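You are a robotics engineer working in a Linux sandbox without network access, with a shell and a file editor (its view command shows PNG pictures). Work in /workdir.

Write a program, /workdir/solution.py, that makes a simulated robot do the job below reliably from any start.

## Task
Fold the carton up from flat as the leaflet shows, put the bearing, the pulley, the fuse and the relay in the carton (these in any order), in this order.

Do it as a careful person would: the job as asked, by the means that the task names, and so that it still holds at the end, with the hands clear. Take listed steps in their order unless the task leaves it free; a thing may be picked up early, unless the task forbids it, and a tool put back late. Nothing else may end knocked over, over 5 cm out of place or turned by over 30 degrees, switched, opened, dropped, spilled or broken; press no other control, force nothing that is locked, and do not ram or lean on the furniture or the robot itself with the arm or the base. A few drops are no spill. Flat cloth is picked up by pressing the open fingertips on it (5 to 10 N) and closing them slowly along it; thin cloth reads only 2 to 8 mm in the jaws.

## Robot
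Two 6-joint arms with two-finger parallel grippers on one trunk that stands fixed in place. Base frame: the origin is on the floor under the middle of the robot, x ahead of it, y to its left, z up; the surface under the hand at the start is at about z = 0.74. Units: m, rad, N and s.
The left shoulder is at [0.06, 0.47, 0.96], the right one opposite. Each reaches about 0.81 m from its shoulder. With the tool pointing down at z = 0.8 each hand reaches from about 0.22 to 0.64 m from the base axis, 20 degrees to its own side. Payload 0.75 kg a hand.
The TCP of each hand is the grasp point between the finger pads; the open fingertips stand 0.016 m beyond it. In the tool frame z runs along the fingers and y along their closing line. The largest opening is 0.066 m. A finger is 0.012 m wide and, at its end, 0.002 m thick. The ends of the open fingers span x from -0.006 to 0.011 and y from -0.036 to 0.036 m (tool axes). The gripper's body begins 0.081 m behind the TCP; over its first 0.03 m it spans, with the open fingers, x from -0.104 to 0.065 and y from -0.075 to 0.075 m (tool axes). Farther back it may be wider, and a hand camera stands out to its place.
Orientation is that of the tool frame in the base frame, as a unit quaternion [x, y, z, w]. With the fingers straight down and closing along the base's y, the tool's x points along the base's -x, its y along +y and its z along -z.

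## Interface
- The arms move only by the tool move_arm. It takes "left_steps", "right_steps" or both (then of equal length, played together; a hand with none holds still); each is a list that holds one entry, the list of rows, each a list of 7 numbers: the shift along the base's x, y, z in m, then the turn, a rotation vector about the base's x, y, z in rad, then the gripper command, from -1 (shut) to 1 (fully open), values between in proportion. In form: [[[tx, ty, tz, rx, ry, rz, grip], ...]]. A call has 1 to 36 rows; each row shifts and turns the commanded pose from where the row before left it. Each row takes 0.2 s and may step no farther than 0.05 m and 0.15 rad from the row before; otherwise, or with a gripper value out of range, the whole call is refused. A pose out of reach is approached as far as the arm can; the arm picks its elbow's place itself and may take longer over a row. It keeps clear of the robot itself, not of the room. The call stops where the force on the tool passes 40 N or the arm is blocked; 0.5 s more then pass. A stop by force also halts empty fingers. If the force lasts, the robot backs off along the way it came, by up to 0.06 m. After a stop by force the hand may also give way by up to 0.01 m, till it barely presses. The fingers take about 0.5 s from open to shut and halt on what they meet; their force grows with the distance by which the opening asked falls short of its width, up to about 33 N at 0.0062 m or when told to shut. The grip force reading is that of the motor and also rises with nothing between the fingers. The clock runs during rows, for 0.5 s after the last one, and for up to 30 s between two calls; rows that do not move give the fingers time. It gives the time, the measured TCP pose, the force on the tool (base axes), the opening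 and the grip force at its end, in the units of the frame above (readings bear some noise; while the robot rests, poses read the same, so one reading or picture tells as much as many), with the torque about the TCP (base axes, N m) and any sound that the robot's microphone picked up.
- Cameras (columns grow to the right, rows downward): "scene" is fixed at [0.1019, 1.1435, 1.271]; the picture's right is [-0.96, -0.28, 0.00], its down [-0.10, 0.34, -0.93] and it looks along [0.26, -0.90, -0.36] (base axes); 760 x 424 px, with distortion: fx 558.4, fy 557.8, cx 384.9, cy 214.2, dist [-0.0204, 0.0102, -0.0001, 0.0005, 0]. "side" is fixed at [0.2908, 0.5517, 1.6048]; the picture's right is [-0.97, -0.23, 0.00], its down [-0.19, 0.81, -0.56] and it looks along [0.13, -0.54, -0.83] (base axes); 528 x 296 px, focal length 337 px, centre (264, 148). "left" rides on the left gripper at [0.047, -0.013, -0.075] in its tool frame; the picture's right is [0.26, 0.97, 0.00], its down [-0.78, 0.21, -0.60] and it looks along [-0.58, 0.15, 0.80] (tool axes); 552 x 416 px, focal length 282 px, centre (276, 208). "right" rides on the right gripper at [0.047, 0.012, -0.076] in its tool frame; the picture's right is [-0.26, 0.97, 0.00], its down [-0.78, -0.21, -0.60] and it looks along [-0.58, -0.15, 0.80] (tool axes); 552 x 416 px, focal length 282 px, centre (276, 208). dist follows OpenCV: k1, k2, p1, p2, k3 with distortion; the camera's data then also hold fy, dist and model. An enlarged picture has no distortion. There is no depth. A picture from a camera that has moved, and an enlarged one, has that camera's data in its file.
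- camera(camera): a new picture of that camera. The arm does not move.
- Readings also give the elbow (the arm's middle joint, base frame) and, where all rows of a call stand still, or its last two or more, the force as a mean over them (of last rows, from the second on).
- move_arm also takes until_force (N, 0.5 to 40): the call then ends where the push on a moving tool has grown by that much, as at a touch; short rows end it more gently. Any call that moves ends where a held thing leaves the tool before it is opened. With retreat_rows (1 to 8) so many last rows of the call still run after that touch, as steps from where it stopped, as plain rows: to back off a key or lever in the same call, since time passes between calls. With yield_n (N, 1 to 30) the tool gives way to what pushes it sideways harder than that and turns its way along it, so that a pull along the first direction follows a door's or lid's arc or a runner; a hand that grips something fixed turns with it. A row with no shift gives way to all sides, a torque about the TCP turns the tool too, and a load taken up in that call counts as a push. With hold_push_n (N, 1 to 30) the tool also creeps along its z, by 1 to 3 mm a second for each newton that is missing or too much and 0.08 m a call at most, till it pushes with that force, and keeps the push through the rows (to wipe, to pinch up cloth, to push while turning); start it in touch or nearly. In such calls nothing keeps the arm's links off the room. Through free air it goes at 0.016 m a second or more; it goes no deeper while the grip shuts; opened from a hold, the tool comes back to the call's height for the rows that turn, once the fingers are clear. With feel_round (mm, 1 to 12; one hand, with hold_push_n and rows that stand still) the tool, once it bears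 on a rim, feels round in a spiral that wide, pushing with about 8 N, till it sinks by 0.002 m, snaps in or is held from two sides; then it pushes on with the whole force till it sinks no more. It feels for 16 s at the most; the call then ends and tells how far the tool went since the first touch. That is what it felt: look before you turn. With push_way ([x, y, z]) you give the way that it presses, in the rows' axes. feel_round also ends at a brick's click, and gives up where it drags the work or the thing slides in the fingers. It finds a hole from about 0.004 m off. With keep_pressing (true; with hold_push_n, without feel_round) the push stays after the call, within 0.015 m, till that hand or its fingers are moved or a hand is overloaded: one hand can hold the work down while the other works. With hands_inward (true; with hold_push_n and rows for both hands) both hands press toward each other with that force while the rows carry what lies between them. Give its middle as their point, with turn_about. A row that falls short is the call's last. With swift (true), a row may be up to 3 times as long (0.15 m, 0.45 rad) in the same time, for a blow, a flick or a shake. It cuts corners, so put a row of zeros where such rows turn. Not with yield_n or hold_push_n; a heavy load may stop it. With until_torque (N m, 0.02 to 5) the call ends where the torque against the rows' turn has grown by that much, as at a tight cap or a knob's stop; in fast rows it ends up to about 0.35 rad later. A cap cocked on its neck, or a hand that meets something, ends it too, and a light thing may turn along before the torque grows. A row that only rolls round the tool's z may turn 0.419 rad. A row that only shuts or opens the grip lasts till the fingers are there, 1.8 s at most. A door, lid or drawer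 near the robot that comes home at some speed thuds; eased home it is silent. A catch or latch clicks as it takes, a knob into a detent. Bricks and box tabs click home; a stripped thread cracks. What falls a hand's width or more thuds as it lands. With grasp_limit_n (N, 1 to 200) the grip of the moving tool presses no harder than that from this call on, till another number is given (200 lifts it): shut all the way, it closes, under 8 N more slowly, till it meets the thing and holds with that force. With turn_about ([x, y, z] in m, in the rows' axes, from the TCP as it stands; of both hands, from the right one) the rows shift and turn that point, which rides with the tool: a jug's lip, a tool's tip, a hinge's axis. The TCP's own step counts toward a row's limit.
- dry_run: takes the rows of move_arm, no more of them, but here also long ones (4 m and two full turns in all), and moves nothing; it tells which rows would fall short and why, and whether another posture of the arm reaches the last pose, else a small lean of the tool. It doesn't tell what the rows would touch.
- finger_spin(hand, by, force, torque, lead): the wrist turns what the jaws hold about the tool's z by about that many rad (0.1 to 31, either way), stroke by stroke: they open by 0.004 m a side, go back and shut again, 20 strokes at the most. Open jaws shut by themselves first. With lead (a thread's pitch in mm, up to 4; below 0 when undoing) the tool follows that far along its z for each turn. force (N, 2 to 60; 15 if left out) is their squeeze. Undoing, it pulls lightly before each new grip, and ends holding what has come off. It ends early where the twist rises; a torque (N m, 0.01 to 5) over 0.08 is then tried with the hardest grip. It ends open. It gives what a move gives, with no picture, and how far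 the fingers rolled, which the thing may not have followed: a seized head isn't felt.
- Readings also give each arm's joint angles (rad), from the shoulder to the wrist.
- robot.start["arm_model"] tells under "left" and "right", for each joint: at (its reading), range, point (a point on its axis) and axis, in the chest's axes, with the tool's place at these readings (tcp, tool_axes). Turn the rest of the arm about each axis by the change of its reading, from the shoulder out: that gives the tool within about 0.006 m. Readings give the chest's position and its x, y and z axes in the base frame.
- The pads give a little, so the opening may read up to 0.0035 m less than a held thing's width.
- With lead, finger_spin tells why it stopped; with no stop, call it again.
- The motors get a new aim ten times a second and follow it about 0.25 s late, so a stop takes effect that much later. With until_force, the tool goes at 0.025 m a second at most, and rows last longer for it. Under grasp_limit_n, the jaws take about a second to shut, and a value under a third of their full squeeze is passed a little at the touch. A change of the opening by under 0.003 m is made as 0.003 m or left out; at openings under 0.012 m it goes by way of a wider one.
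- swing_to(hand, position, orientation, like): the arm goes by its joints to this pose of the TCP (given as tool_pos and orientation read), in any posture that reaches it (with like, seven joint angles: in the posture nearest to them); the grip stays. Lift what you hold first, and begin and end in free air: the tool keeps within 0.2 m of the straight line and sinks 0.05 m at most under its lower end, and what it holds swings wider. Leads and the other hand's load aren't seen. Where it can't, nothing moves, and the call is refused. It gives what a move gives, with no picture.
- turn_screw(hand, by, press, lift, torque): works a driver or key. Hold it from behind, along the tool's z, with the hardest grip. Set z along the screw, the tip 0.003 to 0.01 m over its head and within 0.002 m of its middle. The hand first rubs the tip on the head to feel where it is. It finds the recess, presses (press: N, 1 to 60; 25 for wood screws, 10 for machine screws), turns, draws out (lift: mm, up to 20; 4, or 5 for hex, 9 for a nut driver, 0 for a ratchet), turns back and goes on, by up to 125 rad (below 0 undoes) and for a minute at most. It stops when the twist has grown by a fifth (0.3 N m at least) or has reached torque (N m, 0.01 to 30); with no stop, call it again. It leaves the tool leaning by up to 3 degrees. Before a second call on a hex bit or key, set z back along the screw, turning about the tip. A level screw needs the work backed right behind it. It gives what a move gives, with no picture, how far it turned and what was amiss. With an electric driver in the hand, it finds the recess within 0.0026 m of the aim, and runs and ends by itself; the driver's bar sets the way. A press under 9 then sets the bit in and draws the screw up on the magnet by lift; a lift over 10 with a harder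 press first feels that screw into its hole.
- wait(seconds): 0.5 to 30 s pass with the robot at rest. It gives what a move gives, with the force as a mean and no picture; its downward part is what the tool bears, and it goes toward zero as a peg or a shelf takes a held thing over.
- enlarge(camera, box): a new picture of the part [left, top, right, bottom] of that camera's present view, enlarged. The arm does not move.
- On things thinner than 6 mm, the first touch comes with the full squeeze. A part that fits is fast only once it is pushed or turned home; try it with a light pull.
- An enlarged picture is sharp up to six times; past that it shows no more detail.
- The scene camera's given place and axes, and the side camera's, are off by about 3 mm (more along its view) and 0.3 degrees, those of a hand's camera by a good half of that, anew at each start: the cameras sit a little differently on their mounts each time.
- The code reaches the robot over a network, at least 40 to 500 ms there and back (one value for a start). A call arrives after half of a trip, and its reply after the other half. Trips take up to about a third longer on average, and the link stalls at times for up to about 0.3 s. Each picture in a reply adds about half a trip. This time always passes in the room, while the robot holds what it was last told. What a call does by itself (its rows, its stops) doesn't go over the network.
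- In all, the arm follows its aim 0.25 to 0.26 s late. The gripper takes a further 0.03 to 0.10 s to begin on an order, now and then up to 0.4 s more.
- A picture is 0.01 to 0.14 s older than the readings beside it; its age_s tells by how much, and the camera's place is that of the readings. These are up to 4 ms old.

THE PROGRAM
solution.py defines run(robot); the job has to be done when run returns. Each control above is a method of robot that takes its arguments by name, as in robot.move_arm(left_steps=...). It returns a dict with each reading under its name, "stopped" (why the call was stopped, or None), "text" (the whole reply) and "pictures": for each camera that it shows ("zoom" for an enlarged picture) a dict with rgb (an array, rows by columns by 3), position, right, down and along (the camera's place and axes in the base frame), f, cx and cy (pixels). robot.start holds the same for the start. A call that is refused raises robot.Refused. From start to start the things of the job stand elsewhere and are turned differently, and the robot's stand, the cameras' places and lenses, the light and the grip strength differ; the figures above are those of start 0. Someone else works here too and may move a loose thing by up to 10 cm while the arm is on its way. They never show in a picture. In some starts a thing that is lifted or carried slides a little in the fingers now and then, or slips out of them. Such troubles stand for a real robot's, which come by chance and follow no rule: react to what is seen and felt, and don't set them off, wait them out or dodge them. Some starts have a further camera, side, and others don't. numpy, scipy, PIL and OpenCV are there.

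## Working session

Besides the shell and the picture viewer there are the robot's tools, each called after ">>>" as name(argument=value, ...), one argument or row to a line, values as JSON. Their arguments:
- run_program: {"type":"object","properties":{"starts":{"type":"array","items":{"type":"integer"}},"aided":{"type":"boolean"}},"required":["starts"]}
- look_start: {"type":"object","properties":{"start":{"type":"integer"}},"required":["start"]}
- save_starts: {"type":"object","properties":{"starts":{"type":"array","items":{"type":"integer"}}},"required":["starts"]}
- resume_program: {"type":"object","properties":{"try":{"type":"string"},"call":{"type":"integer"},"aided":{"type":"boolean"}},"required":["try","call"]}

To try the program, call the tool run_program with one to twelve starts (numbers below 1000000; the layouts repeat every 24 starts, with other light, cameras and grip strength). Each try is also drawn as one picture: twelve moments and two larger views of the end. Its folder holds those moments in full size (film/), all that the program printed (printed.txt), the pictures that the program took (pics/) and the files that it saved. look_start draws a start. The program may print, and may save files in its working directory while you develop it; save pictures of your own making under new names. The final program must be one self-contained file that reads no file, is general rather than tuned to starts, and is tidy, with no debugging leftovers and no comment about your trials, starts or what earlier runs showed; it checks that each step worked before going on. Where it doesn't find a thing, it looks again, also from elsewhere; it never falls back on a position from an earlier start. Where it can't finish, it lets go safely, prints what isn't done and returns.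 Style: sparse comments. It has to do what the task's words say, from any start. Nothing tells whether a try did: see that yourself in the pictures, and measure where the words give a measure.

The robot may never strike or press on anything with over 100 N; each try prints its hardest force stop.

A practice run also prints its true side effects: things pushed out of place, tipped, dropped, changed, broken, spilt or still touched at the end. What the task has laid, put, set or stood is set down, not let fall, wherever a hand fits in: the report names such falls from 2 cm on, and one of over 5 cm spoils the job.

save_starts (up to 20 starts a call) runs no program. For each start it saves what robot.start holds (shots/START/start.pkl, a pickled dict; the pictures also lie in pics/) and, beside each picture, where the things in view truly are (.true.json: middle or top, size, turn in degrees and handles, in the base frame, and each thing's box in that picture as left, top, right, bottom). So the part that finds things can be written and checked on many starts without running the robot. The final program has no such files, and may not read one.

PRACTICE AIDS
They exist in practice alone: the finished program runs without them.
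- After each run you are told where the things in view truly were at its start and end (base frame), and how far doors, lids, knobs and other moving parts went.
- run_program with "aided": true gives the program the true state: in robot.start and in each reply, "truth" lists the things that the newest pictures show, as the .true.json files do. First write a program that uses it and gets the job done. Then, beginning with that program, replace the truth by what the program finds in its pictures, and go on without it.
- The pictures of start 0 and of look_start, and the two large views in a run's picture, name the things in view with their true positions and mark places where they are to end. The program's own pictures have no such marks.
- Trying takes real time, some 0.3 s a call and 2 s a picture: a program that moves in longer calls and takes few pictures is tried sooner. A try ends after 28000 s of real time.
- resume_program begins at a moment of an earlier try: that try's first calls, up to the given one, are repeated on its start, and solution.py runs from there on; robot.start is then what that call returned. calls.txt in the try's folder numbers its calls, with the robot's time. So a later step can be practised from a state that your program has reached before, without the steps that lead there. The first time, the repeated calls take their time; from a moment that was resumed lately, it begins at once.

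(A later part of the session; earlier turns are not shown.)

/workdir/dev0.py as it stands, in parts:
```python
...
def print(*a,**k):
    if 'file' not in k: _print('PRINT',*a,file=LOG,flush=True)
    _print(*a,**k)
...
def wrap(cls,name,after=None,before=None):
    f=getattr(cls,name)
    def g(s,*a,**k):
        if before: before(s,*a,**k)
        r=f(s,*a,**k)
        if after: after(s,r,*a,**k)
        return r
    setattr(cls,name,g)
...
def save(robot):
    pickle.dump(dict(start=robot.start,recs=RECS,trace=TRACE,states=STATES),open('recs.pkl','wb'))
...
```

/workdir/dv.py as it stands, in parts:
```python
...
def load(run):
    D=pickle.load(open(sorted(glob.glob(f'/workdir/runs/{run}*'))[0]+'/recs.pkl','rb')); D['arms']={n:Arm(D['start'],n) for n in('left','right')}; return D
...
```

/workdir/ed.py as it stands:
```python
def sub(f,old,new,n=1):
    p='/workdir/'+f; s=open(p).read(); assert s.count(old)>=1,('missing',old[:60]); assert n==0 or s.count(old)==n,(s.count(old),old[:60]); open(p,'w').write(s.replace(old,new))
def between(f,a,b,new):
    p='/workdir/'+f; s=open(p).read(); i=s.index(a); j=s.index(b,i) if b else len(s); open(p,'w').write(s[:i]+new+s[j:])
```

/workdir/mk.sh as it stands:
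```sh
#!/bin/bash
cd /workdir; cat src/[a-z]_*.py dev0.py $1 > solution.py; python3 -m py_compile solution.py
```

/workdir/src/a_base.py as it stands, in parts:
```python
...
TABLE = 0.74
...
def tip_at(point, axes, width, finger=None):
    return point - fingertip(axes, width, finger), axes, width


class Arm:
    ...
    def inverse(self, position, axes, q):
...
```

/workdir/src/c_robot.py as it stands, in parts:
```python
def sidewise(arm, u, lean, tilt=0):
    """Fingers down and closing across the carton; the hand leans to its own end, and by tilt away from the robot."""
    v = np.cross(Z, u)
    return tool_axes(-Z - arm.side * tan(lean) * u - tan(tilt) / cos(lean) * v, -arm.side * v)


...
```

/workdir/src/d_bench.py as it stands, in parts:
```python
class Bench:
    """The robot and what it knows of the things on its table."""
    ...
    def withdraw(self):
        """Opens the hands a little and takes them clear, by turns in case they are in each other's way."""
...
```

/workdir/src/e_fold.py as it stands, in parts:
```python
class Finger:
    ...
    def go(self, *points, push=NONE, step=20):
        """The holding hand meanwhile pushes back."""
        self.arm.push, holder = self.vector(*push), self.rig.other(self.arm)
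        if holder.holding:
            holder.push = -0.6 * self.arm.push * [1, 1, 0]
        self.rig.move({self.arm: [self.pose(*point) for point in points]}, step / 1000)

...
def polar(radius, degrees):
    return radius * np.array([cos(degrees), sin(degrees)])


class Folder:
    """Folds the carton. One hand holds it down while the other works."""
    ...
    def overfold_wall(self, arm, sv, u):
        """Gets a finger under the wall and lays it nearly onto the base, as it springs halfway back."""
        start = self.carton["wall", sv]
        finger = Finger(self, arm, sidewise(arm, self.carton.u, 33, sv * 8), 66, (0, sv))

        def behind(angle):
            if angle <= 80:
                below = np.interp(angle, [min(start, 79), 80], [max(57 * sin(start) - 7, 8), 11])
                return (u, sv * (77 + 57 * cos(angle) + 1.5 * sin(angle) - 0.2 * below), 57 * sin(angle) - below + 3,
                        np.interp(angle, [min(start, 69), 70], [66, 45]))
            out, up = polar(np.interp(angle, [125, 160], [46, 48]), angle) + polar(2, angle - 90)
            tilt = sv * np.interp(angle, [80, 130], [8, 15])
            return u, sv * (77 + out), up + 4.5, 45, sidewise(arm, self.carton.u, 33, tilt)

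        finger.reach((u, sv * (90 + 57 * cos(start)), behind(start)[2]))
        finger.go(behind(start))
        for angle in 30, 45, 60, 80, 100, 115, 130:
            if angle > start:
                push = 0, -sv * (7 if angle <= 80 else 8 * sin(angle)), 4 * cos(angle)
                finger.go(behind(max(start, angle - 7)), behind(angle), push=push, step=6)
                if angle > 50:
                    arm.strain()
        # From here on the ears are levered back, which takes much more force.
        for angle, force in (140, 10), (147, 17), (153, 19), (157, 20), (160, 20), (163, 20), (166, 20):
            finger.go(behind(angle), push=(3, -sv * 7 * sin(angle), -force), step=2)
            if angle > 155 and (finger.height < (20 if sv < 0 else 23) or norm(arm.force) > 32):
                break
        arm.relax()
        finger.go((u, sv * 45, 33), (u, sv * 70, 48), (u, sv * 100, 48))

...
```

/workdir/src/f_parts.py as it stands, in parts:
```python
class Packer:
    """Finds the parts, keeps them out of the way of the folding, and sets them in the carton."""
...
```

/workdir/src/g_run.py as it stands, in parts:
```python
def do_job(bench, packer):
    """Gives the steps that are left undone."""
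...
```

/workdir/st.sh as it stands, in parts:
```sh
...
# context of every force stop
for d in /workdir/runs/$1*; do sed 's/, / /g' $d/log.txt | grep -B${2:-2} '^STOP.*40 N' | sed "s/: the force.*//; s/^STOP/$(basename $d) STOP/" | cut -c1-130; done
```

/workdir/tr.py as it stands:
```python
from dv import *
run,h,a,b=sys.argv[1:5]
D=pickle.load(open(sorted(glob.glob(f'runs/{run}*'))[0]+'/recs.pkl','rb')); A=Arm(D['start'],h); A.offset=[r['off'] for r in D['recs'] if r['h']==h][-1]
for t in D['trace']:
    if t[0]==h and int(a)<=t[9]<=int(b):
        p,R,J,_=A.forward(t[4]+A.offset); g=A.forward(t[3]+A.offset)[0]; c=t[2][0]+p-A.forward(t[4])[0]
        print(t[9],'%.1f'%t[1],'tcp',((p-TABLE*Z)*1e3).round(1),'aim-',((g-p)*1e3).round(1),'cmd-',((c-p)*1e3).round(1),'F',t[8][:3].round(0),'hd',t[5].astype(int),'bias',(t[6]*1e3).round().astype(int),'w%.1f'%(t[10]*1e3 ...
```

>>> resume_program(
  try="065_start125",
  call=170,
  aided=true,
)

```text
start 125: the program ran to its end; ended at 289 s after 2 calls; force stops 0; side effects: carton45 is still touched; carton45 back is still touched; picture: runs/070_start125/film.png
truly, at the start (base frame, m): carton middle [0.46, 0.031, 0.741], turned -97.0 degrees; bearing middle [0.559, 0.384, 0.75], turned 68.0 degrees; carton inside top [0.464, 0.03, 0.743], turned -97.0 degrees; pulley middle [0.34, 0.299, 0.755], turned -3.0 degrees; fuse middle [0.496, -0.313, 0.754], turned -29.0 degrees; relay middle [0.734, -0.326, 0.756], turned 86.0 degrees; carton left front ear middle [0.376, 0.193, 0.741], turned to 0.0 degrees (shut 90.0, open 0.0); carton left outer wall middle [0.479, 0.177, 0.741], turned to 0.0 degrees (shut 90.0, open 0.0); carton left wall top middle [0.483, 0.209, 0.741], turned to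 0.0 degrees (shut 90.0, open 0.0); carton front wall middle [0.355, 0.045, 0.741], turned to 0.0 degrees (shut 90.0, open 0.0); carton left inner wall middle [0.487, 0.241, 0.741], turned to 0.0 degrees (shut 90.0, open 0.0); carton right front ear middle [0.337, -0.104, 0.741], turned to 0.0 degrees (shut 90.0, open 0.0); carton left back ear middle [0.583, 0.166, 0.741], turned to 0.0 degrees (shut 90.0, open 0.0); carton right wall top middle [0.436, -0.147, 0.741], turned to 0.0 degrees (shut 90.0, open 0.0); carton right inner wall middle [0.432, -0.179, 0.741], turned to 0.0 degrees (shut 90.0, open 0.0); carton right outer wall middle [0.441, -0.115, 0.741], turned to 0.0 degrees (shut 90.0, open 0.0)
truly, at the end (base frame, m): carton middle [0.396, -0.008, 0.741], turned -89.0 degrees; bearing middle [0.559, 0.384, 0.75], turned 68.0 degrees; carton inside top [0.4, -0.008, 0.743], turned -89.0 degrees; pulley middle [0.335, 0.418, 0.755], turned -4.0 degrees; fuse middle [0.489, -0.431, 0.754], turned -28.0 degrees; relay middle [0.734, -0.326, 0.756], turned 86.0 degrees; carton front wall middle [0.318, -0.01, 0.771], turned to 86.6 degrees (shut 90.0, open 0.0); carton left back ear middle [0.45, 0.143, 0.762], turned to -0.4 degrees (shut 90.0, open 0.0); carton left outer wall middle [0.393, 0.139, 0.742], turned to 0.2 degrees (shut 90.0, open 0.0); carton back wall middle [0.452, -0.007, 0.762], turned to 134.1 degrees (shut 90.0, open 0.0); carton left wall top middle [0.392, 0.172, 0.742], turned to 0.5 degrees (shut 90.0, open 0.0); carton left front ear middle [0.295, 0.133, 0.768], turned to -35.6 degrees (shut 90.0, open 0.0); carton left inner wall middle [0.391, 0.204, 0.742], turned to -0.0 degrees (shut 90.0, open 0.0); carton right outer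 wall middle [0.399, -0.156, 0.741], turned to -0.0 degrees (shut 90.0, open 0.0); carton right front ear middle [0.301, -0.153, 0.768], turned to -35.6 degrees (shut 90.0, open 0.0); carton right back ear middle [0.456, -0.156, 0.761], turned to -0.0 degrees (shut 90.0, open 0.0)
truly, parts that move: carton left front ear turns from 90 (shut) to 0 (open) degrees: 0 at the start, -35.6 to 0 on the way, -35.6 at the end; carton left outer wall turns from 90 (shut) to 0 (open) degrees: 0 at the start, 0 to 0.3 on the way, 0.2 at the end; carton left wall top turns from 90 (shut) to 0 (open) degrees: 0 at the start, 0 to 0.8 on the way, 0.5 at the end; carton front wall turns from 90 (shut) to 0 (open) degrees: 0 at the start, 0 to 86.6 on the way, 86.6 at the end; carton left inner wall turns from 90 (shut) to 0 (open) degrees: 0 at the start, 0 to 0 on the way, -0 at the end; carton right front ear turns from 90 (shut) to 0 (open) degrees: 0 at the start, -35.6 to 0 on the way, -35.6 at the end; carton left back ear turns from 90 (shut) to 0 (open) degrees: 0 at the start, -0.4 to 0 on the way, -0.4 at the end; carton right wall top turns from 90 (shut) to 0 (open) degrees: 0 at the start, 0 to 0 on the way, 0 at the end
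```

```bash
cd /workdir; grep -h "^edge" runs/06[35]_*/log.txt | sort | awk '{printf "%s ",$2}'; echo; cat > h3.py <<'E'
from dv import *
for run in sys.argv[1:]:
    D=load(run); 
    for h,sv,u,x in (('left',1,80,0.392),('right',-1,-40,0.435)):
        A=D['arms'][h]; A.offset=[r['off'] for r in D['recs'] if r['h']==h][-1]; U=-Y
        def pose(angle,r=46):
            out,up=polar(r,angle)+polar(2,angle-90); ax=sidewise(A,U,33,sv*np.interp(angle,[80,130],[8,15]))
            return tip_at(np.array([x+sv*(77+out)/1e3,-A.side*u/1e3,TABLE+(up+4.5)/1e3]),ax,0.045,sv*X)[:2]
        q=A.inverse(*pose(80),A.q); Q=[]
        for a in (81,90,100,105,110,115,120,125,130): q=A.inverse(*pose(a),q); Q.append(q)
        Q=np.array(Q); print(run,h); print(((Q-Q[2])*1e3).round().astype(int).T[:3])
E
python3 h3.py 065_start125 065_start128
```

```text
0.204 0.204 0.204 0.204 0.208 0.24 0.24 0.24 0.244 0.244 0.244 0.284 0.288 0.288 0.288 0.288 0.288 0.292 
065_start125 left
[[ -6  -3   0   2   3   5   6   8   9]
 [ 13   5   0  -1  -2  -1   1   4   8]
 [-25 -13   0   6  12  17  22  25  28]]
065_start125 right
[[  8   4   0  -2  -4  -6  -7  -8  -9]
 [ -9  -6   0   4   9  15  21  27  34]
 [ 18  10   0  -5  -9 -13 -17 -21 -24]]
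065_start128 left
[[ -6  -3   0   2   3   5   6   8   9]
 [ 13   5   0  -1  -2  -1   1   4   8]
 [-25 -13   0   6  12  17  22  25  28]]
065_start128 right
[[  8   4   0  -2  -4  -6  -7  -8  -9]
 [ -9  -6   0   4   9  15  21  27  34]
 [ 18  10   0  -5  -9 -14 -18 -21 -24]]
```

```bash
cd /workdir; python3 - <<'E'
from ed import *
f='src/e_fold.py'
sub(f,"np.interp(angle, [125, 160], [46, 48])","np.interp(angle, [100, 108, 160], [46, 44, 48])")
sub(f,"finger.go(behind(max(start, angle - 7)), behind(angle), push=push, step=6)","finger.go(behind(max(start, angle - 7)), behind(angle), push=push, step=6 if angle <= 100 else 2.5)")
E
cat > x5.py <<'E'
_steps=Folder.steps
Folder.steps=lambda s:_steps(s)[:2]
Packer.pack=lambda s,p:None
_run=run
def run(robot):
    VERBOSE[0]=2
    wrap(Bench,'find_blank',before=lambda *a:CALLS.__setitem__(0,CALLS[0]+1))
    global print
    try:
        bench=Bench(robot); do_job(bench,Packer(bench)); bench.withdraw()
    finally: save(robot)
E
sed -i '/global print/d' x5.py; ./mk.sh x5.py; awk 'length>120' src/*.py
```

```text
(no output)
```

>>> run_program(
  starts=[156,159,160,161,162,163,165,167],
  aided=true,
)

```text
start 156: the program ran to its end; ended at 449 s after 214 calls; force stops 0; side effects: none; picture: runs/071_start156/film.png
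truly, at the start (base frame, m): carton middle [0.468, 0.051, 0.741], turned 79.0 degrees; bearing middle [0.398, 0.307, 0.75], turned 19.0 degrees; carton inside top [0.464, 0.051, 0.743], turned 79.0 degrees; pulley middle [0.521, 0.33, 0.755], turned 36.0 degrees; fuse middle [0.457, -0.393, 0.754], turned 30.0 degrees; relay middle [0.584, -0.355, 0.756], turned -92.0 degrees; carton right back ear middle [0.393, 0.217, 0.741], turned to 0.0 degrees (shut 90.0, open 0.0); carton back wall middle [0.364, 0.07, 0.741], turned to 0.0 degrees (shut 90.0, open 0.0); carton left back ear middle [0.338, -0.077, 0.741], turned to 0.0 degrees (shut 90.0, open 0.0); carton right outer wall middle [0.496, 0.196, 0.741], turned to 0.0 degrees (shut 90.0, open 0.0); carton right wall top middle [0.502, 0.227, 0.741], turned to 0.0 degrees (shut 90.0, open 0.0); carton right inner wall middle [0.508, 0.259, 0.741], turned to 0.0 degrees (shut 90.0, open 0.0); carton left inner wall middle [0.429, -0.157, 0.741], turned to 0.0 degrees (shut 90.0, open 0.0); carton left wall top middle [0.434, -0.126, 0.741], turned to 0.0 degrees (shut 90.0, open 0.0); carton left outer wall middle [0.44, -0.094, 0.741], turned to 0.0 degrees (shut 90.0, open 0.0); carton right front ear middle [0.598, 0.178, 0.741], turned to 0.0 degrees (shut 90.0, open 0.0)
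truly, at the end (base frame, m): carton middle [0.396, -0.009, 0.741], turned 90.0 degrees; bearing middle [0.398, 0.419, 0.75], turned 19.0 degrees; carton inside top [0.392, -0.009, 0.743], turned 90.0 degrees; pulley middle [0.518, 0.421, 0.755], turned 36.0 degrees; fuse middle [0.457, -0.393, 0.754], turned 30.0 degrees; relay middle [0.58, -0.44, 0.756], turned -93.0 degrees; carton left inner wall middle [0.396, -0.221, 0.742], turned to 1.2 degrees (shut 90.0, open 0.0); carton right inner wall middle [0.395, 0.203, 0.742], turned to -0.0 degrees (shut 90.0, open 0.0); carton left wall top middle [0.396, -0.189, 0.742], turned to 0.1 degrees (shut 90.0, open 0.0); carton right wall top middle [0.396, 0.171, 0.742], turned to 0.6 degrees (shut 90.0, open 0.0); carton left outer wall middle [0.396, -0.156, 0.742], turned to 0.0 degrees (shut 90.0, open 0.0); carton right outer wall middle [0.396, 0.139, 0.742], turned to 0.1 degrees (shut 90.0, open 0.0); carton left back ear middle [0.299, -0.152, 0.769], turned to -36.8 degrees (shut 90.0, open 0.0); carton right front ear middle [0.49, 0.136, 0.769], turned to -31.6 degrees (shut 90.0, open 0.0); carton left front ear middle [0.492, -0.152, 0.769], turned to -34.2 degrees (shut 90.0, open 0.0); carton right back ear middle [0.298, 0.134, 0.769], turned to -36.8 degrees (shut 90.0, open 0.0)
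truly, parts that move: carton right back ear turns from 90 (shut) to 0 (open) degrees: 0 at the start, -75.3 to 1.1 on the way, -36.8 at the end; carton back wall turns from 90 (shut) to 0 (open) degrees: 0 at the start, 0 to 160.4 on the way, 89.5 at the end; carton left back ear turns from 90 (shut) to 0 (open) degrees: 0 at the start, -75.3 to 47.2 on the way, -36.8 at the end; carton right outer wall turns from 90 (shut) to 0 (open) degrees: 0 at the start, -0.2 to 1.1 on the way, 0.1 at the end; carton right wall top turns from 90 (shut) to 0 (open) degrees: 0 at the start, 0 to 1.2 on the way, 0.6 at the end; carton right inner wall turns from 90 (shut) to 0 (open) degrees: 0 at the start, 0 to 0 on the way, -0 at the end; carton left inner wall turns from 90 (shut) to 0 (open) degrees: 0 at the start, 0 to 1.2 on the way, 1.2 at the end; carton left wall top turns from 90 (shut) to 0 (open) degrees: 0 at the start, -0.1 to 0.9 on the way, 0.1 at the end

start 159: the program ran to its end; ended at 338 s after 194 calls; force stops 0; side effects: none; picture: runs/071_start159/film.png
truly, at the start (base frame, m): carton middle [0.499, 0.077, 0.741], turned 75.0 degrees; bearing middle [0.62, 0.459, 0.75], turned -21.0 degrees; carton inside top [0.495, 0.078, 0.743], turned 75.0 degrees; pulley middle [0.442, 0.319, 0.755], turned -48.0 degrees; fuse middle [0.479, -0.253, 0.754], turned 83.0 degrees; relay middle [0.698, -0.187, 0.756], turned -131.0 degrees; carton right back ear middle [0.436, 0.248, 0.741], turned to 0.0 degrees (shut 90.0, open 0.0); carton back wall middle [0.397, 0.103, 0.741], turned to 0.0 degrees (shut 90.0, open 0.0); carton left back ear middle [0.36, -0.041, 0.741], turned to 0.0 degrees (shut 90.0, open 0.0); carton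 left inner wall middle [0.445, -0.128, 0.741], turned to 0.0 degrees (shut 90.0, open 0.0); carton left wall top middle [0.453, -0.097, 0.741], turned to 0.0 degrees (shut 90.0, open 0.0); carton left outer wall middle [0.461, -0.066, 0.741], turned to 0.0 degrees (shut 90.0, open 0.0); carton right outer wall middle [0.536, 0.219, 0.741], turned to 0.0 degrees (shut 90.0, open 0.0); carton right wall top middle [0.545, 0.251, 0.741], turned to 0.0 degrees (shut 90.0, open 0.0); carton right inner wall middle [0.553, 0.281, 0.741], turned to 0.0 degrees (shut 90.0, open 0.0); carton left front ear middle [0.562, -0.095, 0.741], turned to 0.0 degrees (shut 90.0, open 0.0)
truly, at the end (base frame, m): carton middle [0.396, 0.001, 0.741], turned 89.0 degrees; bearing middle [0.62, 0.459, 0.75], turned -21.0 degrees; carton inside top [0.392, 0.001, 0.743], turned 89.0 degrees; pulley middle [0.437, 0.42, 0.755], turned -48.0 degrees; fuse middle [0.476, -0.429, 0.754], turned 83.0 degrees; relay middle [0.698, -0.187, 0.756], turned -131.0 degrees; carton right inner wall middle [0.4, 0.213, 0.742], turned to -0.0 degrees (shut 90.0, open 0.0); carton left inner wall middle [0.391, -0.21, 0.742], turned to 1.3 degrees (shut 90.0, open 0.0); carton right wall top middle [0.399, 0.181, 0.742], turned to 0.7 degrees (shut 90.0, open 0.0); carton left wall top middle [0.392, -0.179, 0.742], turned to 0.1 degrees (shut 90.0, open 0.0); carton right outer wall middle [0.398, 0.149, 0.742], turned to 0.2 degrees (shut 90.0, open 0.0); carton left outer wall middle [0.393, -0.146, 0.741], turned to -0.0 degrees (shut 90.0, open 0.0); carton right front ear middle [0.495, 0.144, 0.768], turned to -32.4 degrees (shut 90.0, open 0.0); carton right back ear middle [0.3, 0.146, 0.768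], turned to -35.3 degrees (shut 90.0, open 0.0); carton left front ear middle [0.49, -0.144, 0.768], turned to -34.2 degrees (shut 90.0, open 0.0); carton left back ear middle [0.294, -0.14, 0.768], turned to -35.3 degrees (shut 90.0, open 0.0)
truly, parts that move: carton right back ear turns from 90 (shut) to 0 (open) degrees: 0 at the start, -74.7 to 0.2 on the way, -35.3 at the end; carton back wall turns from 90 (shut) to 0 (open) degrees: 0 at the start, -0.1 to 160.3 on the way, 85.2 at the end; carton left back ear turns from 90 (shut) to 0 (open) degrees: 0 at the start, -74.7 to 47.3 on the way, -35.3 at the end; carton left inner wall turns from 90 (shut) to 0 (open) degrees: 0 at the start, 0 to 1.3 on the way, 1.3 at the end; carton left wall top turns from 90 (shut) to 0 (open) degrees: 0 at the start, -0.6 to 1 on the way, 0.1 at the end; carton left outer wall turns from 90 (shut) to 0 (open) degrees: 0 at the start, -2.4 to 0.2 on the way, -0 at the end; carton right outer wall turns from 90 (shut) to 0 (open) degrees: 0 at the start, -0.3 to 0.6 on the way, 0.2 at the end; carton right wall top turns from 90 (shut) to 0 (open) degrees: 0 at the start, 0 to 1 on the way, 0.7 at the end

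start 160: the program ran to its end; ended at 343 s after 212 calls; force stops 0; side effects: none; picture: runs/071_start160/film.png
truly, at the start (base frame, m): carton middle [0.431, 0.1, 0.741], turned -120.0 degrees; bearing middle [0.498, 0.453, 0.75], turned -118.0 degrees; carton inside top [0.434, 0.098, 0.743], turned -120.0 degrees; pulley middle [0.584, 0.335, 0.755], turned -166.0 degrees; fuse middle [0.329, -0.322, 0.754], turned 123.0 degrees; relay middle [0.521, -0.262, 0.756], turned -21.0 degrees; carton left front ear middle [0.415, 0.282, 0.741], turned to 0.0 degrees (shut 90.0, open 0.0); carton left inner wall middle [0.537, 0.284, 0.741], turned to 0.0 degrees (shut 90.0, open 0.0); carton left wall top middle [0.521, 0.256, 0.741], turned to 0.0 degrees (shut 90.0, open 0.0); carton left outer wall middle [0.504, 0.228, 0.741], turned to 0.0 degrees (shut 90.0, open 0.0); carton right inner wall middle [0.325, -0.083, 0.741], turned to 0.0 degrees (shut 90.0, open 0.0); carton right wall top middle [0.341, -0.055, 0.741], turned to 0.0 degrees (shut 90.0, open 0.0); carton right front ear middle [0.266, 0.023, 0.741], turned to 0.0 degrees (shut 90.0, open 0.0); carton right outer wall middle [0.357, -0.027, 0.741], turned to 0.0 degrees (shut 90.0, open 0.0); carton left back ear middle [0.596, 0.178, 0.741], turned to 0.0 degrees (shut 90.0, open 0.0); carton front wall middle [0.339, 0.153, 0.741], turned to 0.0 degrees (shut 90.0, open 0.0)
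truly, at the end (base frame, m): carton middle [0.392, 0.001, 0.741], turned -90.0 degrees; bearing middle [0.498, 0.453, 0.75], turned -118.0 degrees; carton inside top [0.396, 0.001, 0.743], turned -90.0 degrees; pulley middle [0.376, 0.425, 0.755], turned -166.0 degrees; fuse middle [0.326, -0.423, 0.754], turned 123.0 degrees; relay middle [0.516, -0.425, 0.756], turned -21.0 degrees; carton left inner wall middle [0.392, 0.213, 0.742], turned to 0.0 degrees (shut 90.0, open 0.0); carton right inner wall middle [0.392, -0.21, 0.742], turned to 1.3 degrees (shut 90.0, open 0.0); carton left wall top middle [0.392, 0.181, 0.742], turned to 0.1 degrees (shut 90.0, open 0.0); carton right wall top middle [0.392, -0.179, 0.742], turned to 0.1 degrees (shut 90.0, open 0.0); carton left outer wall middle [0.392, 0.149, 0.742], turned to 0.1 degrees (shut 90.0, open 0.0); carton right outer wall middle [0.392, -0.146, 0.742], turned to 0.0 degrees (shut 90.0, open 0.0); carton left back ear middle [0.488, 0.146, 0.768], turned to -31.4 degrees (shut 90.0, open 0.0); carton left front ear middle [0.294, 0.146, 0.767], turned to -31.3 degrees (shut 90.0, open 0.0); carton right front ear middle [0.294, -0.143, 0.767], turned to -31.7 degrees (shut 90.0, open 0.0); carton right back ear middle [0.489, -0.143, 0.768], turned to -33.2 degrees (shut 90.0, open 0.0)
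truly, parts that move: carton left front ear turns from 90 (shut) to 0 (open) degrees: 0 at the start, -64.2 to 0.5 on the way, -31.3 at the end; carton left inner wall turns from 90 (shut) to 0 (open) degrees: 0 at the start, 0 to 0 on the way, 0 at the end; carton left wall top turns from 90 (shut) to 0 (open) degrees: 0 at the start, 0 to 1.2 on the way, 0.1 at the end; carton left outer wall turns from 90 (shut) to 0 (open) degrees: 0 at the start, -0.2 to 0.7 on the way, 0.1 at the end; carton right inner wall turns from 90 (shut) to 0 (open) degrees: 0 at the start, -0.1 to 1.3 on the way, 1.3 at the end; carton right wall top turns from 90 (shut) to 0 (open) degrees: 0 at the start, 0 to 0.9 on the way, 0.1 at the end; carton right front ear turns from 90 (shut) to 0 (open) degrees: 0 at the start, -64.2 to 47.6 on the way, -31.7 at the end; carton right outer wall turns from 90 (shut) to 0 (open) degrees: 0 at the start, -2.2 to 0.2 on the way, 0 at the end

start 161: the program ran to its end; ended at 465 s after 255 calls; force stops 1, the hardest at 40 N; side effects: none; picture: runs/071_start161/film.png
truly, at the start (base frame, m): carton middle [0.406, 0.07, 0.741], turned 112.0 degrees; bearing middle [0.605, 0.306, 0.75], turned 21.0 degrees; carton inside top [0.402, 0.069, 0.743], turned 112.0 degrees; pulley middle [0.417, 0.356, 0.755], turned -20.0 degrees; fuse middle [0.333, -0.316, 0.754], turned -131.0 degrees; relay middle [0.449, -0.28, 0.756], turned -161.0 degrees; carton right front ear middle [0.446, 0.248, 0.741], turned to 0.0 degrees (shut 90.0, open 0.0); carton right wall top middle [0.338, 0.237, 0.741], turned to 0.0 degrees (shut 90.0, open 0.0); carton right outer wall middle [0.35, 0.207, 0.741], turned to 0.0 degrees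 (shut 90.0, open 0.0); carton right inner wall middle [0.326, 0.266, 0.741], turned to 0.0 degrees (shut 90.0, open 0.0); carton front wall middle [0.504, 0.11, 0.741], turned to 0.0 degrees (shut 90.0, open 0.0); carton right back ear middle [0.253, 0.17, 0.741], turned to 0.0 degrees (shut 90.0, open 0.0); carton left back ear middle [0.365, -0.108, 0.741], turned to 0.0 degrees (shut 90.0, open 0.0); carton back wall middle [0.308, 0.031, 0.741], turned to 0.0 degrees (shut 90.0, open 0.0); carton left outer wall middle [0.461, -0.067, 0.741], turned to 0.0 degrees (shut 90.0, open 0.0); carton left wall top middle [0.473, -0.097, 0.741], turned to 0.0 degrees (shut 90.0, open 0.0)
truly, at the end (base frame, m): carton middle [0.388, 0.004, 0.741], turned 94.0 degrees; bearing middle [0.575, 0.423, 0.75], turned 27.0 degrees; carton inside top [0.384, 0.004, 0.743], turned 94.0 degrees; pulley middle [0.432, 0.426, 0.755], turned -20.0 degrees; fuse middle [0.322, -0.427, 0.754], turned -132.0 degrees; relay middle [0.442, -0.429, 0.756], turned -160.0 degrees; carton right inner wall middle [0.374, 0.215, 0.742], turned to 0.0 degrees (shut 90.0, open 0.0); carton left inner wall middle [0.402, -0.207, 0.742], turned to 1.2 degrees (shut 90.0, open 0.0); carton right wall top middle [0.376, 0.184, 0.742], turned to 0.6 degrees (shut 90.0, open 0.0); carton left wall top middle [0.4, -0.175, 0.742], turned to 0.0 degrees (shut 90.0, open 0.0); carton right outer wall middle [0.378, 0.151, 0.742], turned to 0.2 degrees (shut 90.0, open 0.0); carton left outer wall middle [0.398, -0.143, 0.742], turned to 0.0 degrees (shut 90.0, open 0.0); carton right front ear middle [0.473, 0.155, 0.769], turned to -29.5 degrees (shut 90.0, open 0.0); carton left back ear middle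 [0.299, -0.145, 0.768], turned to -35.8 degrees (shut 90.0, open 0.0); carton right back ear middle [0.28, 0.14, 0.768], turned to -35.5 degrees (shut 90.0, open 0.0); carton left front ear middle [0.493, -0.134, 0.768], turned to -31.3 degrees (shut 90.0, open 0.0)
truly, parts that move: carton right front ear turns from 90 (shut) to 0 (open) degrees: 0 at the start, -63.3 to 1.1 on the way, -29.5 at the end; carton right wall top turns from 90 (shut) to 0 (open) degrees: 0 at the start, 0 to 1.2 on the way, 0.6 at the end; carton right outer wall turns from 90 (shut) to 0 (open) degrees: 0 at the start, -0.2 to 1.3 on the way, 0.2 at the end; carton right inner wall turns from 90 (shut) to 0 (open) degrees: 0 at the start, 0 to 0.1 on the way, 0 at the end; carton front wall turns from 90 (shut) to 0 (open) degrees: 0 at the start, 0 to 157.7 on the way, 87.7 at the end; carton right back ear turns from 90 (shut) to 0 (open) degrees: 0 at the start, -75 to 0.9 on the way, -35.5 at the end; carton left back ear turns from 90 (shut) to 0 (open) degrees: 0 at the start, -75 to 47.4 on the way, -35.8 at the end; carton back wall turns from 90 (shut) to 0 (open) degrees: 0 at the start, 0 to 160.3 on the way, 86.8 at the end
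Trying to raise the back wall: stopped in row 6 (right hand): the force on the tool passed its limit at 40 N (the readings are from after the stop).

start 162: the program ran to its end; ended at 442 s after 292 calls; force stops 1, the hardest at 40 N; side effects: none; picture: runs/071_start162/film.png
truly, at the start (base frame, m): carton middle [0.452, 0.069, 0.741], turned -90.0 degrees; bearing middle [0.371, 0.34, 0.75], turned -65.0 degrees; carton inside top [0.456, 0.069, 0.743], turned -90.0 degrees; pulley middle [0.547, 0.337, 0.755], turned 0.0 degrees; fuse middle [0.352, -0.235, 0.754], turned -25.0 degrees; relay middle [0.453, -0.266, 0.756], turned 180.0 degrees; carton right inner wall middle [0.452, -0.143, 0.741], turned to 0.0 degrees (shut 90.0, open 0.0); carton right wall top middle [0.452, -0.111, 0.741], turned to 0.0 degrees (shut 90.0, open 0.0); carton right front ear middle [0.348, -0.08, 0.741], turned to 0.0 degrees (shut 90.0, open 0.0); carton right outer wall middle [0.452, -0.079, 0.741], turned to 0.0 degrees (shut 90.0, open 0.0); carton left front ear middle [0.349, 0.219, 0.741], turned to 0.0 degrees (shut 90.0, open 0.0); carton left inner wall middle [0.453, 0.28, 0.741], turned to 0.0 degrees (shut 90.0, open 0.0); carton left wall top middle [0.453, 0.249, 0.741], turned to 0.0 degrees (shut 90.0, open 0.0); carton left outer wall middle [0.453, 0.216, 0.741], turned to 0.0 degrees (shut 90.0, open 0.0); carton right back ear middle [0.556, -0.081, 0.741], turned to 0.0 degrees (shut 90.0, open 0.0); carton left back ear middle [0.557, 0.218, 0.741], turned to 0.0 degrees (shut 90.0, open 0.0)
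truly, at the end (base frame, m): carton middle [0.398, 0.002, 0.741], turned -87.0 degrees; bearing middle [0.363, 0.424, 0.75], turned -67.0 degrees; carton inside top [0.402, 0.003, 0.743], turned -87.0 degrees; pulley middle [0.542, 0.425, 0.755], turned 0.0 degrees; fuse middle [0.336, -0.44, 0.754], turned -27.0 degrees; relay middle [0.448, -0.425, 0.756], turned -180.0 degrees; carton left inner wall middle [0.386, 0.214, 0.742], turned to -0.0 degrees (shut 90.0, open 0.0); carton right inner wall middle [0.411, -0.209, 0.742], turned to 1.2 degrees (shut 90.0, open 0.0); carton left wall top middle [0.388, 0.182, 0.742], turned to 0.6 degrees (shut 90.0, open 0.0); carton right wall top middle [0.409, -0.177, 0.742], turned to 0.0 degrees (shut 90.0, open 0.0); carton left outer wall middle [0.39, 0.15, 0.742], turned to 0.2 degrees (shut 90.0, open 0.0); carton right outer wall middle [0.407, -0.145, 0.742], turned to 0.0 degrees (shut 90.0, open 0.0); carton left back ear middle [0.485, 0.153, 0.768], turned to -28.7 degrees (shut 90.0, open 0.0); carton right front ear middle [0.308, -0.147, 0.767], turned to -34.8 degrees (shut 90.0, open 0.0); carton right back ear middle [0.503, -0.137, 0.768], turned to -30.3 degrees (shut 90.0, open 0.0); carton left front ear middle [0.291, 0.14, 0.767], turned to -34.6 degrees (shut 90.0, open 0.0)
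truly, parts that move: carton right inner wall turns from 90 (shut) to 0 (open) degrees: 0 at the start, 0 to 1.2 on the way, 1.2 at the end; carton right wall top turns from 90 (shut) to 0 (open) degrees: 0 at the start, 0 to 1.3 on the way, 0 at the end; carton right front ear turns from 90 (shut) to 0 (open) degrees: 0 at the start, -74.8 to 47.2 on the way, -34.8 at the end; carton right outer wall turns from 90 (shut) to 0 (open) degrees: 0 at the start, -2.3 to 0.2 on the way, 0 at the end; carton left front ear turns from 90 (shut) to 0 (open) degrees: 0 at the start, -74.8 to 0.2 on the way, -34.6 at the end; carton left inner wall turns from 90 (shut) to 0 (open) degrees: 0 at the start, 0 to 0 on the way, -0 at the end; carton left wall top turns from 90 (shut) to 0 (open) degrees: 0 at the start, 0 to 1.1 on the way, 0.6 at the end; carton left outer wall turns from 90 (shut) to 0 (open) degrees: 0 at the start, -0.1 to 0.7 on the way, 0.2 at the end
Trying to move the fuse aside: the jaws missed the fuse.
Trying to raise the back wall: stopped in row 6 (right hand): the force on the tool passed its limit at 40 N (the readings are from after the stop).

start 163: the program ran to its end; ended at 331 s after 207 calls; force stops 0; side effects: none; picture: runs/071_start163/film.png
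truly, at the start (base frame, m): carton middle [0.363, -0.002, 0.741], turned -58.0 degrees; bearing middle [0.414, 0.478, 0.75], turned -147.0 degrees; carton inside top [0.366, 0.0, 0.743], turned -58.0 degrees; pulley middle [0.295, 0.298, 0.755], turned -58.0 degrees; fuse middle [0.586, -0.299, 0.754], turned -26.0 degrees; relay middle [0.422, -0.449, 0.756], turned -137.0 degrees; carton right front ear middle [0.354, -0.184, 0.741], turned to 0.0 degrees (shut 90.0, open 0.0); carton right outer wall middle [0.441, -0.127, 0.741], turned to 0.0 degrees (shut 90.0, open 0.0); carton right wall top middle [0.458, -0.155, 0.741], turned to 0.0 degrees (shut 90.0, open 0.0); carton right inner wall middle [0.475, -0.182, 0.741], turned to 0.0 degrees (shut 90.0, open 0.0); carton left wall top middle [0.268, 0.15, 0.741], turned to 0.0 degrees (shut 90.0, open 0.0); carton left outer wall middle [0.285, 0.123, 0.741], turned to 0.0 degrees (shut 90.0, open 0.0); carton left back ear middle [0.372, 0.18, 0.741], turned to 0.0 degrees (shut 90.0, open 0.0); carton left inner wall middle [0.251, 0.178, 0.741], turned to 0.0 degrees (shut 90.0, open 0.0); carton front wall middle [0.273, -0.058, 0.741], turned to 0.0 degrees (shut 90.0, open 0.0); carton right back ear middle [0.53, -0.074, 0.741], turned to 0.0 degrees (shut 90.0, open 0.0)
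truly, at the end (base frame, m): carton middle [0.398, -0.006, 0.741], turned -90.0 degrees; bearing middle [0.414, 0.478, 0.75], turned -147.0 degrees; carton inside top [0.402, -0.006, 0.743], turned -90.0 degrees; pulley middle [0.314, 0.546, 0.755], turned -57.0 degrees; fuse middle [0.579, -0.433, 0.754], turned -25.0 degrees; relay middle [0.422, -0.449, 0.756], turned -137.0 degrees; carton left inner wall middle [0.398, 0.205, 0.742], turned to -0.0 degrees (shut 90.0, open 0.0); carton right inner wall middle [0.397, -0.218, 0.742], turned to 1.3 degrees (shut 90.0, open 0.0); carton left wall top middle [0.398, 0.173, 0.742], turned to 0.7 degrees (shut 90.0, open 0.0); carton right wall top middle [0.397, -0.186, 0.742], turned to 0.0 degrees (shut 90.0, open 0.0); carton left outer wall middle [0.398, 0.141, 0.742], turned to 0.2 degrees (shut 90.0, open 0.0); carton right outer wall middle [0.397, -0.154, 0.742], turned to 0.0 degrees (shut 90.0, open 0.0); carton left back ear middle [0.494, 0.138, 0.768], turned to -30.9 degrees (shut 90.0, open 0.0); carton left front ear middle [0.3, 0.137, 0.767], turned to -33.9 degrees (shut 90.0, open 0.0); carton right back ear middle [0.494, -0.151, 0.768], turned to -33.3 degrees (shut 90.0, open 0.0); carton right front ear middle [0.299, -0.15, 0.767], turned to -33.8 degrees (shut 90.0, open 0.0)
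truly, parts that move: carton right front ear turns from 90 (shut) to 0 (open) degrees: 0 at the start, -72.8 to 47.1 on the way, -33.8 at the end; carton right outer wall turns from 90 (shut) to 0 (open) degrees: 0 at the start, -2.8 to 0.1 on the way, 0 at the end; carton right wall top turns from 90 (shut) to 0 (open) degrees: 0 at the start, 0 to 0.9 on the way, 0 at the end; carton right inner wall turns from 90 (shut) to 0 (open) degrees: 0 at the start, 0 to 1.3 on the way, 1.3 at the end; carton left wall top turns from 90 (shut) to 0 (open) degrees: 0 at the start, 0 to 1.1 on the way, 0.7 at the end; carton left outer wall turns from 90 (shut) to 0 (open) degrees: 0 at the start, -0.3 to 0.7 on the way, 0.2 at the end; carton left back ear turns from 90 (shut) to 0 (open) degrees: 0 at the start, -65.4 to 0.8 on the way, -30.9 at the end; carton left inner wall turns from 90 (shut) to 0 (open) degrees: 0 at the start, 0 to 0 on the way, -0 at the end

start 165: the program ran to its end; ended at 407 s after 218 calls; force stops 1, the hardest at 40 N; side effects: none; picture: runs/071_start165/film.png
truly, at the start (base frame, m): carton middle [0.356, 0.002, 0.741], turned 58.0 degrees; bearing middle [0.26, 0.397, 0.75], turned 109.0 degrees; carton inside top [0.353, 0.004, 0.743], turned 58.0 degrees; pulley middle [0.345, 0.313, 0.755], turned -39.0 degrees; fuse middle [0.264, -0.28, 0.754], turned -62.0 degrees; relay middle [0.624, -0.345, 0.756], turned -46.0 degrees; carton left front ear middle [0.365, -0.18, 0.741], turned to 0.0 degrees (shut 90.0, open 0.0); carton left outer wall middle [0.278, -0.123, 0.741], turned to 0.0 degrees (shut 90.0, open 0.0); carton front wall middle [0.446, -0.054, 0.741], turned to 0.0 degrees (shut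 90.0, open 0.0); carton left wall top middle [0.261, -0.15, 0.741], turned to 0.0 degrees (shut 90.0, open 0.0); carton left inner wall middle [0.244, -0.177, 0.741], turned to 0.0 degrees (shut 90.0, open 0.0); carton right back ear middle [0.348, 0.184, 0.741], turned to 0.0 degrees (shut 90.0, open 0.0); carton back wall middle [0.267, 0.058, 0.741], turned to 0.0 degrees (shut 90.0, open 0.0); carton right outer wall middle [0.435, 0.127, 0.741], turned to 0.0 degrees (shut 90.0, open 0.0); carton right wall top middle [0.452, 0.154, 0.741], turned to 0.0 degrees (shut 90.0, open 0.0); carton left back ear middle [0.188, -0.069, 0.741], turned to 0.0 degrees (shut 90.0, open 0.0)
truly, at the end (base frame, m): carton middle [0.392, 0.005, 0.741], turned 94.0 degrees; bearing middle [0.26, 0.397, 0.75], turned 109.0 degrees; carton inside top [0.388, 0.005, 0.743], turned 94.0 degrees; pulley middle [0.371, 0.426, 0.755], turned -41.0 degrees; fuse middle [0.308, -0.425, 0.754], turned -62.0 degrees; relay middle [0.624, -0.345, 0.756], turned -46.0 degrees; carton right inner wall middle [0.379, 0.216, 0.742], turned to -0.0 degrees (shut 90.0, open 0.0); carton left inner wall middle [0.406, -0.206, 0.742], turned to 1.2 degrees (shut 90.0, open 0.0); carton right wall top middle [0.381, 0.184, 0.742], turned to 0.6 degrees (shut 90.0, open 0.0); carton left wall top middle [0.404, -0.175, 0.742], turned to 0.1 degrees (shut 90.0, open 0.0); carton right outer wall middle [0.383, 0.152, 0.742], turned to 0.2 degrees (shut 90.0, open 0.0); carton left outer wall middle [0.402, -0.142, 0.742], turned to 0.0 degrees (shut 90.0, open 0.0); carton right front ear middle [0.48, 0.154, 0.769], turned to -33.3 degrees (shut 90.0, open 0.0); carton left back ear middle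 [0.304, -0.144, 0.768], turned to -34.4 degrees (shut 90.0, open 0.0); carton right back ear middle [0.286, 0.142, 0.768], turned to -34.1 degrees (shut 90.0, open 0.0); carton left front ear middle [0.498, -0.132, 0.769], turned to -34.6 degrees (shut 90.0, open 0.0)
truly, parts that move: carton left front ear turns from 90 (shut) to 0 (open) degrees: 0 at the start, -72.1 to 47.1 on the way, -34.6 at the end; carton left outer wall turns from 90 (shut) to 0 (open) degrees: 0 at the start, -2.7 to 0.4 on the way, 0 at the end; carton front wall turns from 90 (shut) to 0 (open) degrees: 0 at the start, 0 to 159.3 on the way, 88.3 at the end; carton left wall top turns from 90 (shut) to 0 (open) degrees: 0 at the start, 0 to 0.9 on the way, 0.1 at the end; carton left inner wall turns from 90 (shut) to 0 (open) degrees: 0 at the start, 0 to 1.2 on the way, 1.2 at the end; carton right back ear turns from 90 (shut) to 0 (open) degrees: 0 at the start, -72.1 to 0.2 on the way, -34.1 at the end; carton back wall turns from 90 (shut) to 0 (open) degrees: 0 at the start, -0.1 to 159.6 on the way, 86.2 at the end; carton right outer wall turns from 90 (shut) to 0 (open) degrees: 0 at the start, -0.2 to 0.6 on the way, 0.2 at the end
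Trying to raise the back wall: stopped in row 5 (right hand): the force on the tool passed its limit at 40 N (the readings are from after the stop).

start 167: the program ran to its end; ended at 376 s after 229 calls; force stops 0; side effects: none; picture: runs/071_start167/film.png
truly, at the start (base frame, m): carton middle [0.465, 0.088, 0.741], turned -101.0 degrees; bearing middle [0.316, 0.353, 0.75], turned 84.0 degrees; carton inside top [0.469, 0.088, 0.743], turned -101.0 degrees; pulley middle [0.542, 0.345, 0.755], turned -56.0 degrees; fuse middle [0.462, -0.309, 0.754], turned 44.0 degrees; relay middle [0.592, -0.282, 0.756], turned 54.0 degrees; carton right front ear middle [0.334, -0.038, 0.741], turned to 0.0 degrees (shut 90.0, open 0.0); carton right inner wall middle [0.424, -0.119, 0.741], turned to 0.0 degrees (shut 90.0, open 0.0); carton right wall top middle [0.43, -0.088, 0.741], turned to 0.0 degrees (shut 90.0, open 0.0); carton right outer wall middle [0.436, -0.056, 0.741], turned to 0.0 degrees (shut 90.0, open 0.0); carton left front ear middle [0.393, 0.256, 0.741], turned to 0.0 degrees (shut 90.0, open 0.0); carton left outer wall middle [0.495, 0.233, 0.741], turned to 0.0 degrees (shut 90.0, open 0.0); carton left wall top middle [0.501, 0.265, 0.741], turned to 0.0 degrees (shut 90.0, open 0.0); carton front wall middle [0.362, 0.109, 0.741], turned to 0.0 degrees (shut 90.0, open 0.0); carton left inner wall middle [0.507, 0.296, 0.741], turned to 0.0 degrees (shut 90.0, open 0.0); carton right back ear middle [0.538, -0.079, 0.741], turned to 0.0 degrees (shut 90.0, open 0.0)
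truly, at the end (base frame, m): carton middle [0.398, 0.001, 0.741], turned -88.0 degrees; bearing middle [0.305, 0.425, 0.75], turned 82.0 degrees; carton inside top [0.402, 0.002, 0.743], turned -88.0 degrees; pulley middle [0.536, 0.428, 0.755], turned -57.0 degrees; fuse middle [0.458, -0.425, 0.754], turned 44.0 degrees; relay middle [0.585, -0.419, 0.756], turned 54.0 degrees; carton right inner wall middle [0.404, -0.21, 0.742], turned to 1.3 degrees (shut 90.0, open 0.0); carton left inner wall middle [0.392, 0.213, 0.742], turned to -0.0 degrees (shut 90.0, open 0.0); carton right wall top middle [0.403, -0.178, 0.742], turned to 0.1 degrees (shut 90.0, open 0.0); carton left wall top middle [0.393, 0.181, 0.742], turned to 0.8 degrees (shut 90.0, open 0.0); carton right outer wall middle [0.402, -0.146, 0.742], turned to 0.0 degrees (shut 90.0, open 0.0); carton left outer wall middle [0.394, 0.149, 0.742], turned to 0.1 degrees (shut 90.0, open 0.0); carton right front ear middle [0.304, -0.144, 0.768], turned to -35.5 degrees (shut 90.0, open 0.0); carton left back ear middle [0.49, 0.149, 0.768], turned to -30.4 degrees (shut 90.0, open 0.0); carton right back ear middle [0.499, -0.14, 0.768], turned to -32.7 degrees (shut 90.0, open 0.0); carton left front ear middle [0.296, 0.142, 0.768], turned to -35.4 degrees (shut 90.0, open 0.0)
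truly, parts that move: carton right front ear turns from 90 (shut) to 0 (open) degrees: 0 at the start, -75 to 47.4 on the way, -35.5 at the end; carton right inner wall turns from 90 (shut) to 0 (open) degrees: 0 at the start, 0 to 1.3 on the way, 1.3 at the end; carton right wall top turns from 90 (shut) to 0 (open) degrees: 0 at the start, -0.6 to 0.9 on the way, 0.1 at the end; carton right outer wall turns from 90 (shut) to 0 (open) degrees: 0 at the start, -2.8 to 0.2 on the way, 0 at the end; carton left front ear turns from 90 (shut) to 0 (open) degrees: 0 at the start, -75 to 0.1 on the way, -35.4 at the end; carton left outer wall turns from 90 (shut) to 0 (open) degrees: 0 at the start, -0.2 to 0.7 on the way, 0.1 at the end; carton left wall top turns from 90 (shut) to 0 (open) degrees: 0 at the start, 0 to 1.2 on the way, 0.8 at the end; carton front wall turns from 90 (shut) to 0 (open) degrees: 0 at the start, 0 to 160.3 on the way, 86.5 at the end
```

```bash
cd /workdir; for d in runs/071_*; do echo -n "$(basename $d | cut -c10-) "; grep -m1 -A2 "^    \[80, 71, 50\]" $d/log.txt | sed -e 's/^ *\[80, [0-9]*, [0-9]*\] at //' -e 's/ w4[0-9]//' -e 's/, /,/g' -e 's/stopped in row/r/' -e 's/: the force.*//' | tr '\n' '|' | cut -c1-200; echo; done; for s in 161 162 165; do grep -m1 -A2 "STOP.*40 N" runs/071_start$s/log.txt | tail -1 | cut -c1-130; grep "^== .*back wall" runs/071_start$s/log.txt; done
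```

```text
156 [81,68,49] [10,-3,-6] 18 bw=102 rbe=8|[81,61,45] [6,1,6] 17 bw=112|[80,46,36] [4,1,4] 17 bw=134 rbe=0|

159 [80,68,50] [14,-6,-3] 20 bw=101|[80,60,44] [9,-1,8] 25 bw=113 rbe=8|[80,45,35] [10,-3,4] 22 bw=135 rbe=0|

160 [79,68,50] [12,-4,-4] 18 bw=99|[80,60,45] [8,-2,7] 19 bw=112|[81,48,38] [7,-2,4] 14 bw=130 rbe=0|

161 [81,71,50] [14,-4,-4] 21 bw=98|[80,62,46] [8,0,7] 21 bw=110|STOP 217 r 6 (right hand)|

162 [81,70,51] [14,-6,-2] 18 bw=97|[81,62,46] [8,0,7] 17 bw=108 rbe=8|STOP 253 r 6 (right hand)|

163 [82,72,50] [16,-5,-4] 16 bw=100|[82,62,45] [6,1,5] 16 bw=114 rbe=8 row=-3|[81,48,37] [3,4,3] 15 bw=134 row=0 rbe=0|

165 [83,72,50] [15,-4,-3] 18 bw=97|[82,62,45] [8,0,6] 17 bw=110|STOP 182 r 5 (right hand)|

167 [81,68,49] [12,-3,-6] 18 bw=100|[81,63,47] [7,0,6] 21 bw=107 rbe=8|[81,47,37] [2,1,6] 16 bw=131 rbe=0|

224 look lr [360, -7] 9.2 z0.1 q0.95 n393 bw=60 rbe=10 lbe=1 | c=[362, -7] 9 bw=61 fw=87 lfe=-36 rbe=9 rfe=-36
== 167 raise the back wall
260 look lr [366, 0] 6.5 z0.6 q0.95 n361 bw=60 rbe=9 lbe=-0 | c=[368, 3] 6 bw=60 fw=84 lfe=-35 rbe=9 rfe=-35
== 194 raise the back wall
189 look lr [374, -1] 3.2 z1.2 q0.95 n419 bw=60 rbe=9 lbe=-0 | c=[374, 0] 3 bw=60 fw=86 lfe=-34 rbe=9 rfe=-34
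== 132 raise the back wall
```

```bash
cd /workdir; sed -n 215,219p runs/071_start161/calls.txt; cat > solution.py <<'E'
def run(robot):
    open('log.txt','w').write(robot.start['text'])
    for c in 'scene','right','left': robot.camera(camera=c)
E
python3 tr.py 071_start161 right 214 217 | cut -c1-150;  python3 tr.py 071_start161 left 215 217 | cut -c1-150
```

```text
215 392.9 s move_arm
216 395.0 s move_arm
217 396.9 s move_arm
218 398.5 s move_arm
219 401.2 s move_arm
214 391.5 tcp [347.4  31.6  21.4] aim- [ 1.1 -3.1 -0.1] cmd- [14.1 -9.5 -7.4] F [-9. -7. 19.] hd [ 1  1 -1  1 -1 -1] bias [-4  2 -8  6  8 -8] w0.0
215 392.9 tcp [347.4  31.5  21.3] aim- [ 1.2 -3.  -0.1] cmd- [ 15.9 -10.1  -7.1] F [-10.  -8.  18.] hd [ 1  1 -1  1 -1 -1] bias [-4  2 -8  6  8 -8] w0
216 395.0 tcp [347.6  31.7  21.8] aim- [ 1.  -3.2 -0.6] cmd- [14.5 -9.8 -7.8] F [-9. -7. 19.] hd [ 1  1 -1  1 -1 -1] bias [-4  2 -8  6  8 -8] w0.0
217 396.9 tcp [347.8  32.2  22.3] aim- [ 0.7 -3.7 -1.1] cmd- [12.  -9.5 -8.7] F [2. 1. 0.] hd [ 1  1 -1  1 -1 -1] bias [-4  2 -8  6  8 -8] w0.0
215 392.9 tcp [436.3  89.1  71.4] aim- [ 0.4 -1.   0.4] cmd- [-16.9 -18.4  16.9] F [14. -4. -4.] hd [ 1 -1  1  1  1 -1] bias [ 1 -4 -2  4  5  4] w45.9
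216 395.0 tcp [428.2  88.7  68. ] aim- [-1.7 -0.8 -0.1] cmd- [-21.3 -14.3  -0.7] F [8. 0. 7.] hd [ 1  1  1  1  1 -1] bias [ 1 -4 -2  4  5  4] w45.9
217 396.9 tcp [420.6  90.5  62.7] aim- [-4.2 -2.6  0.8] cmd- [-22.2 -14.2  -0.5] F [-3.  3. -2.] hd [ 1  1  1  1  1 -1] bias [ 1 -4 -2  4  5  4] w45.1
```

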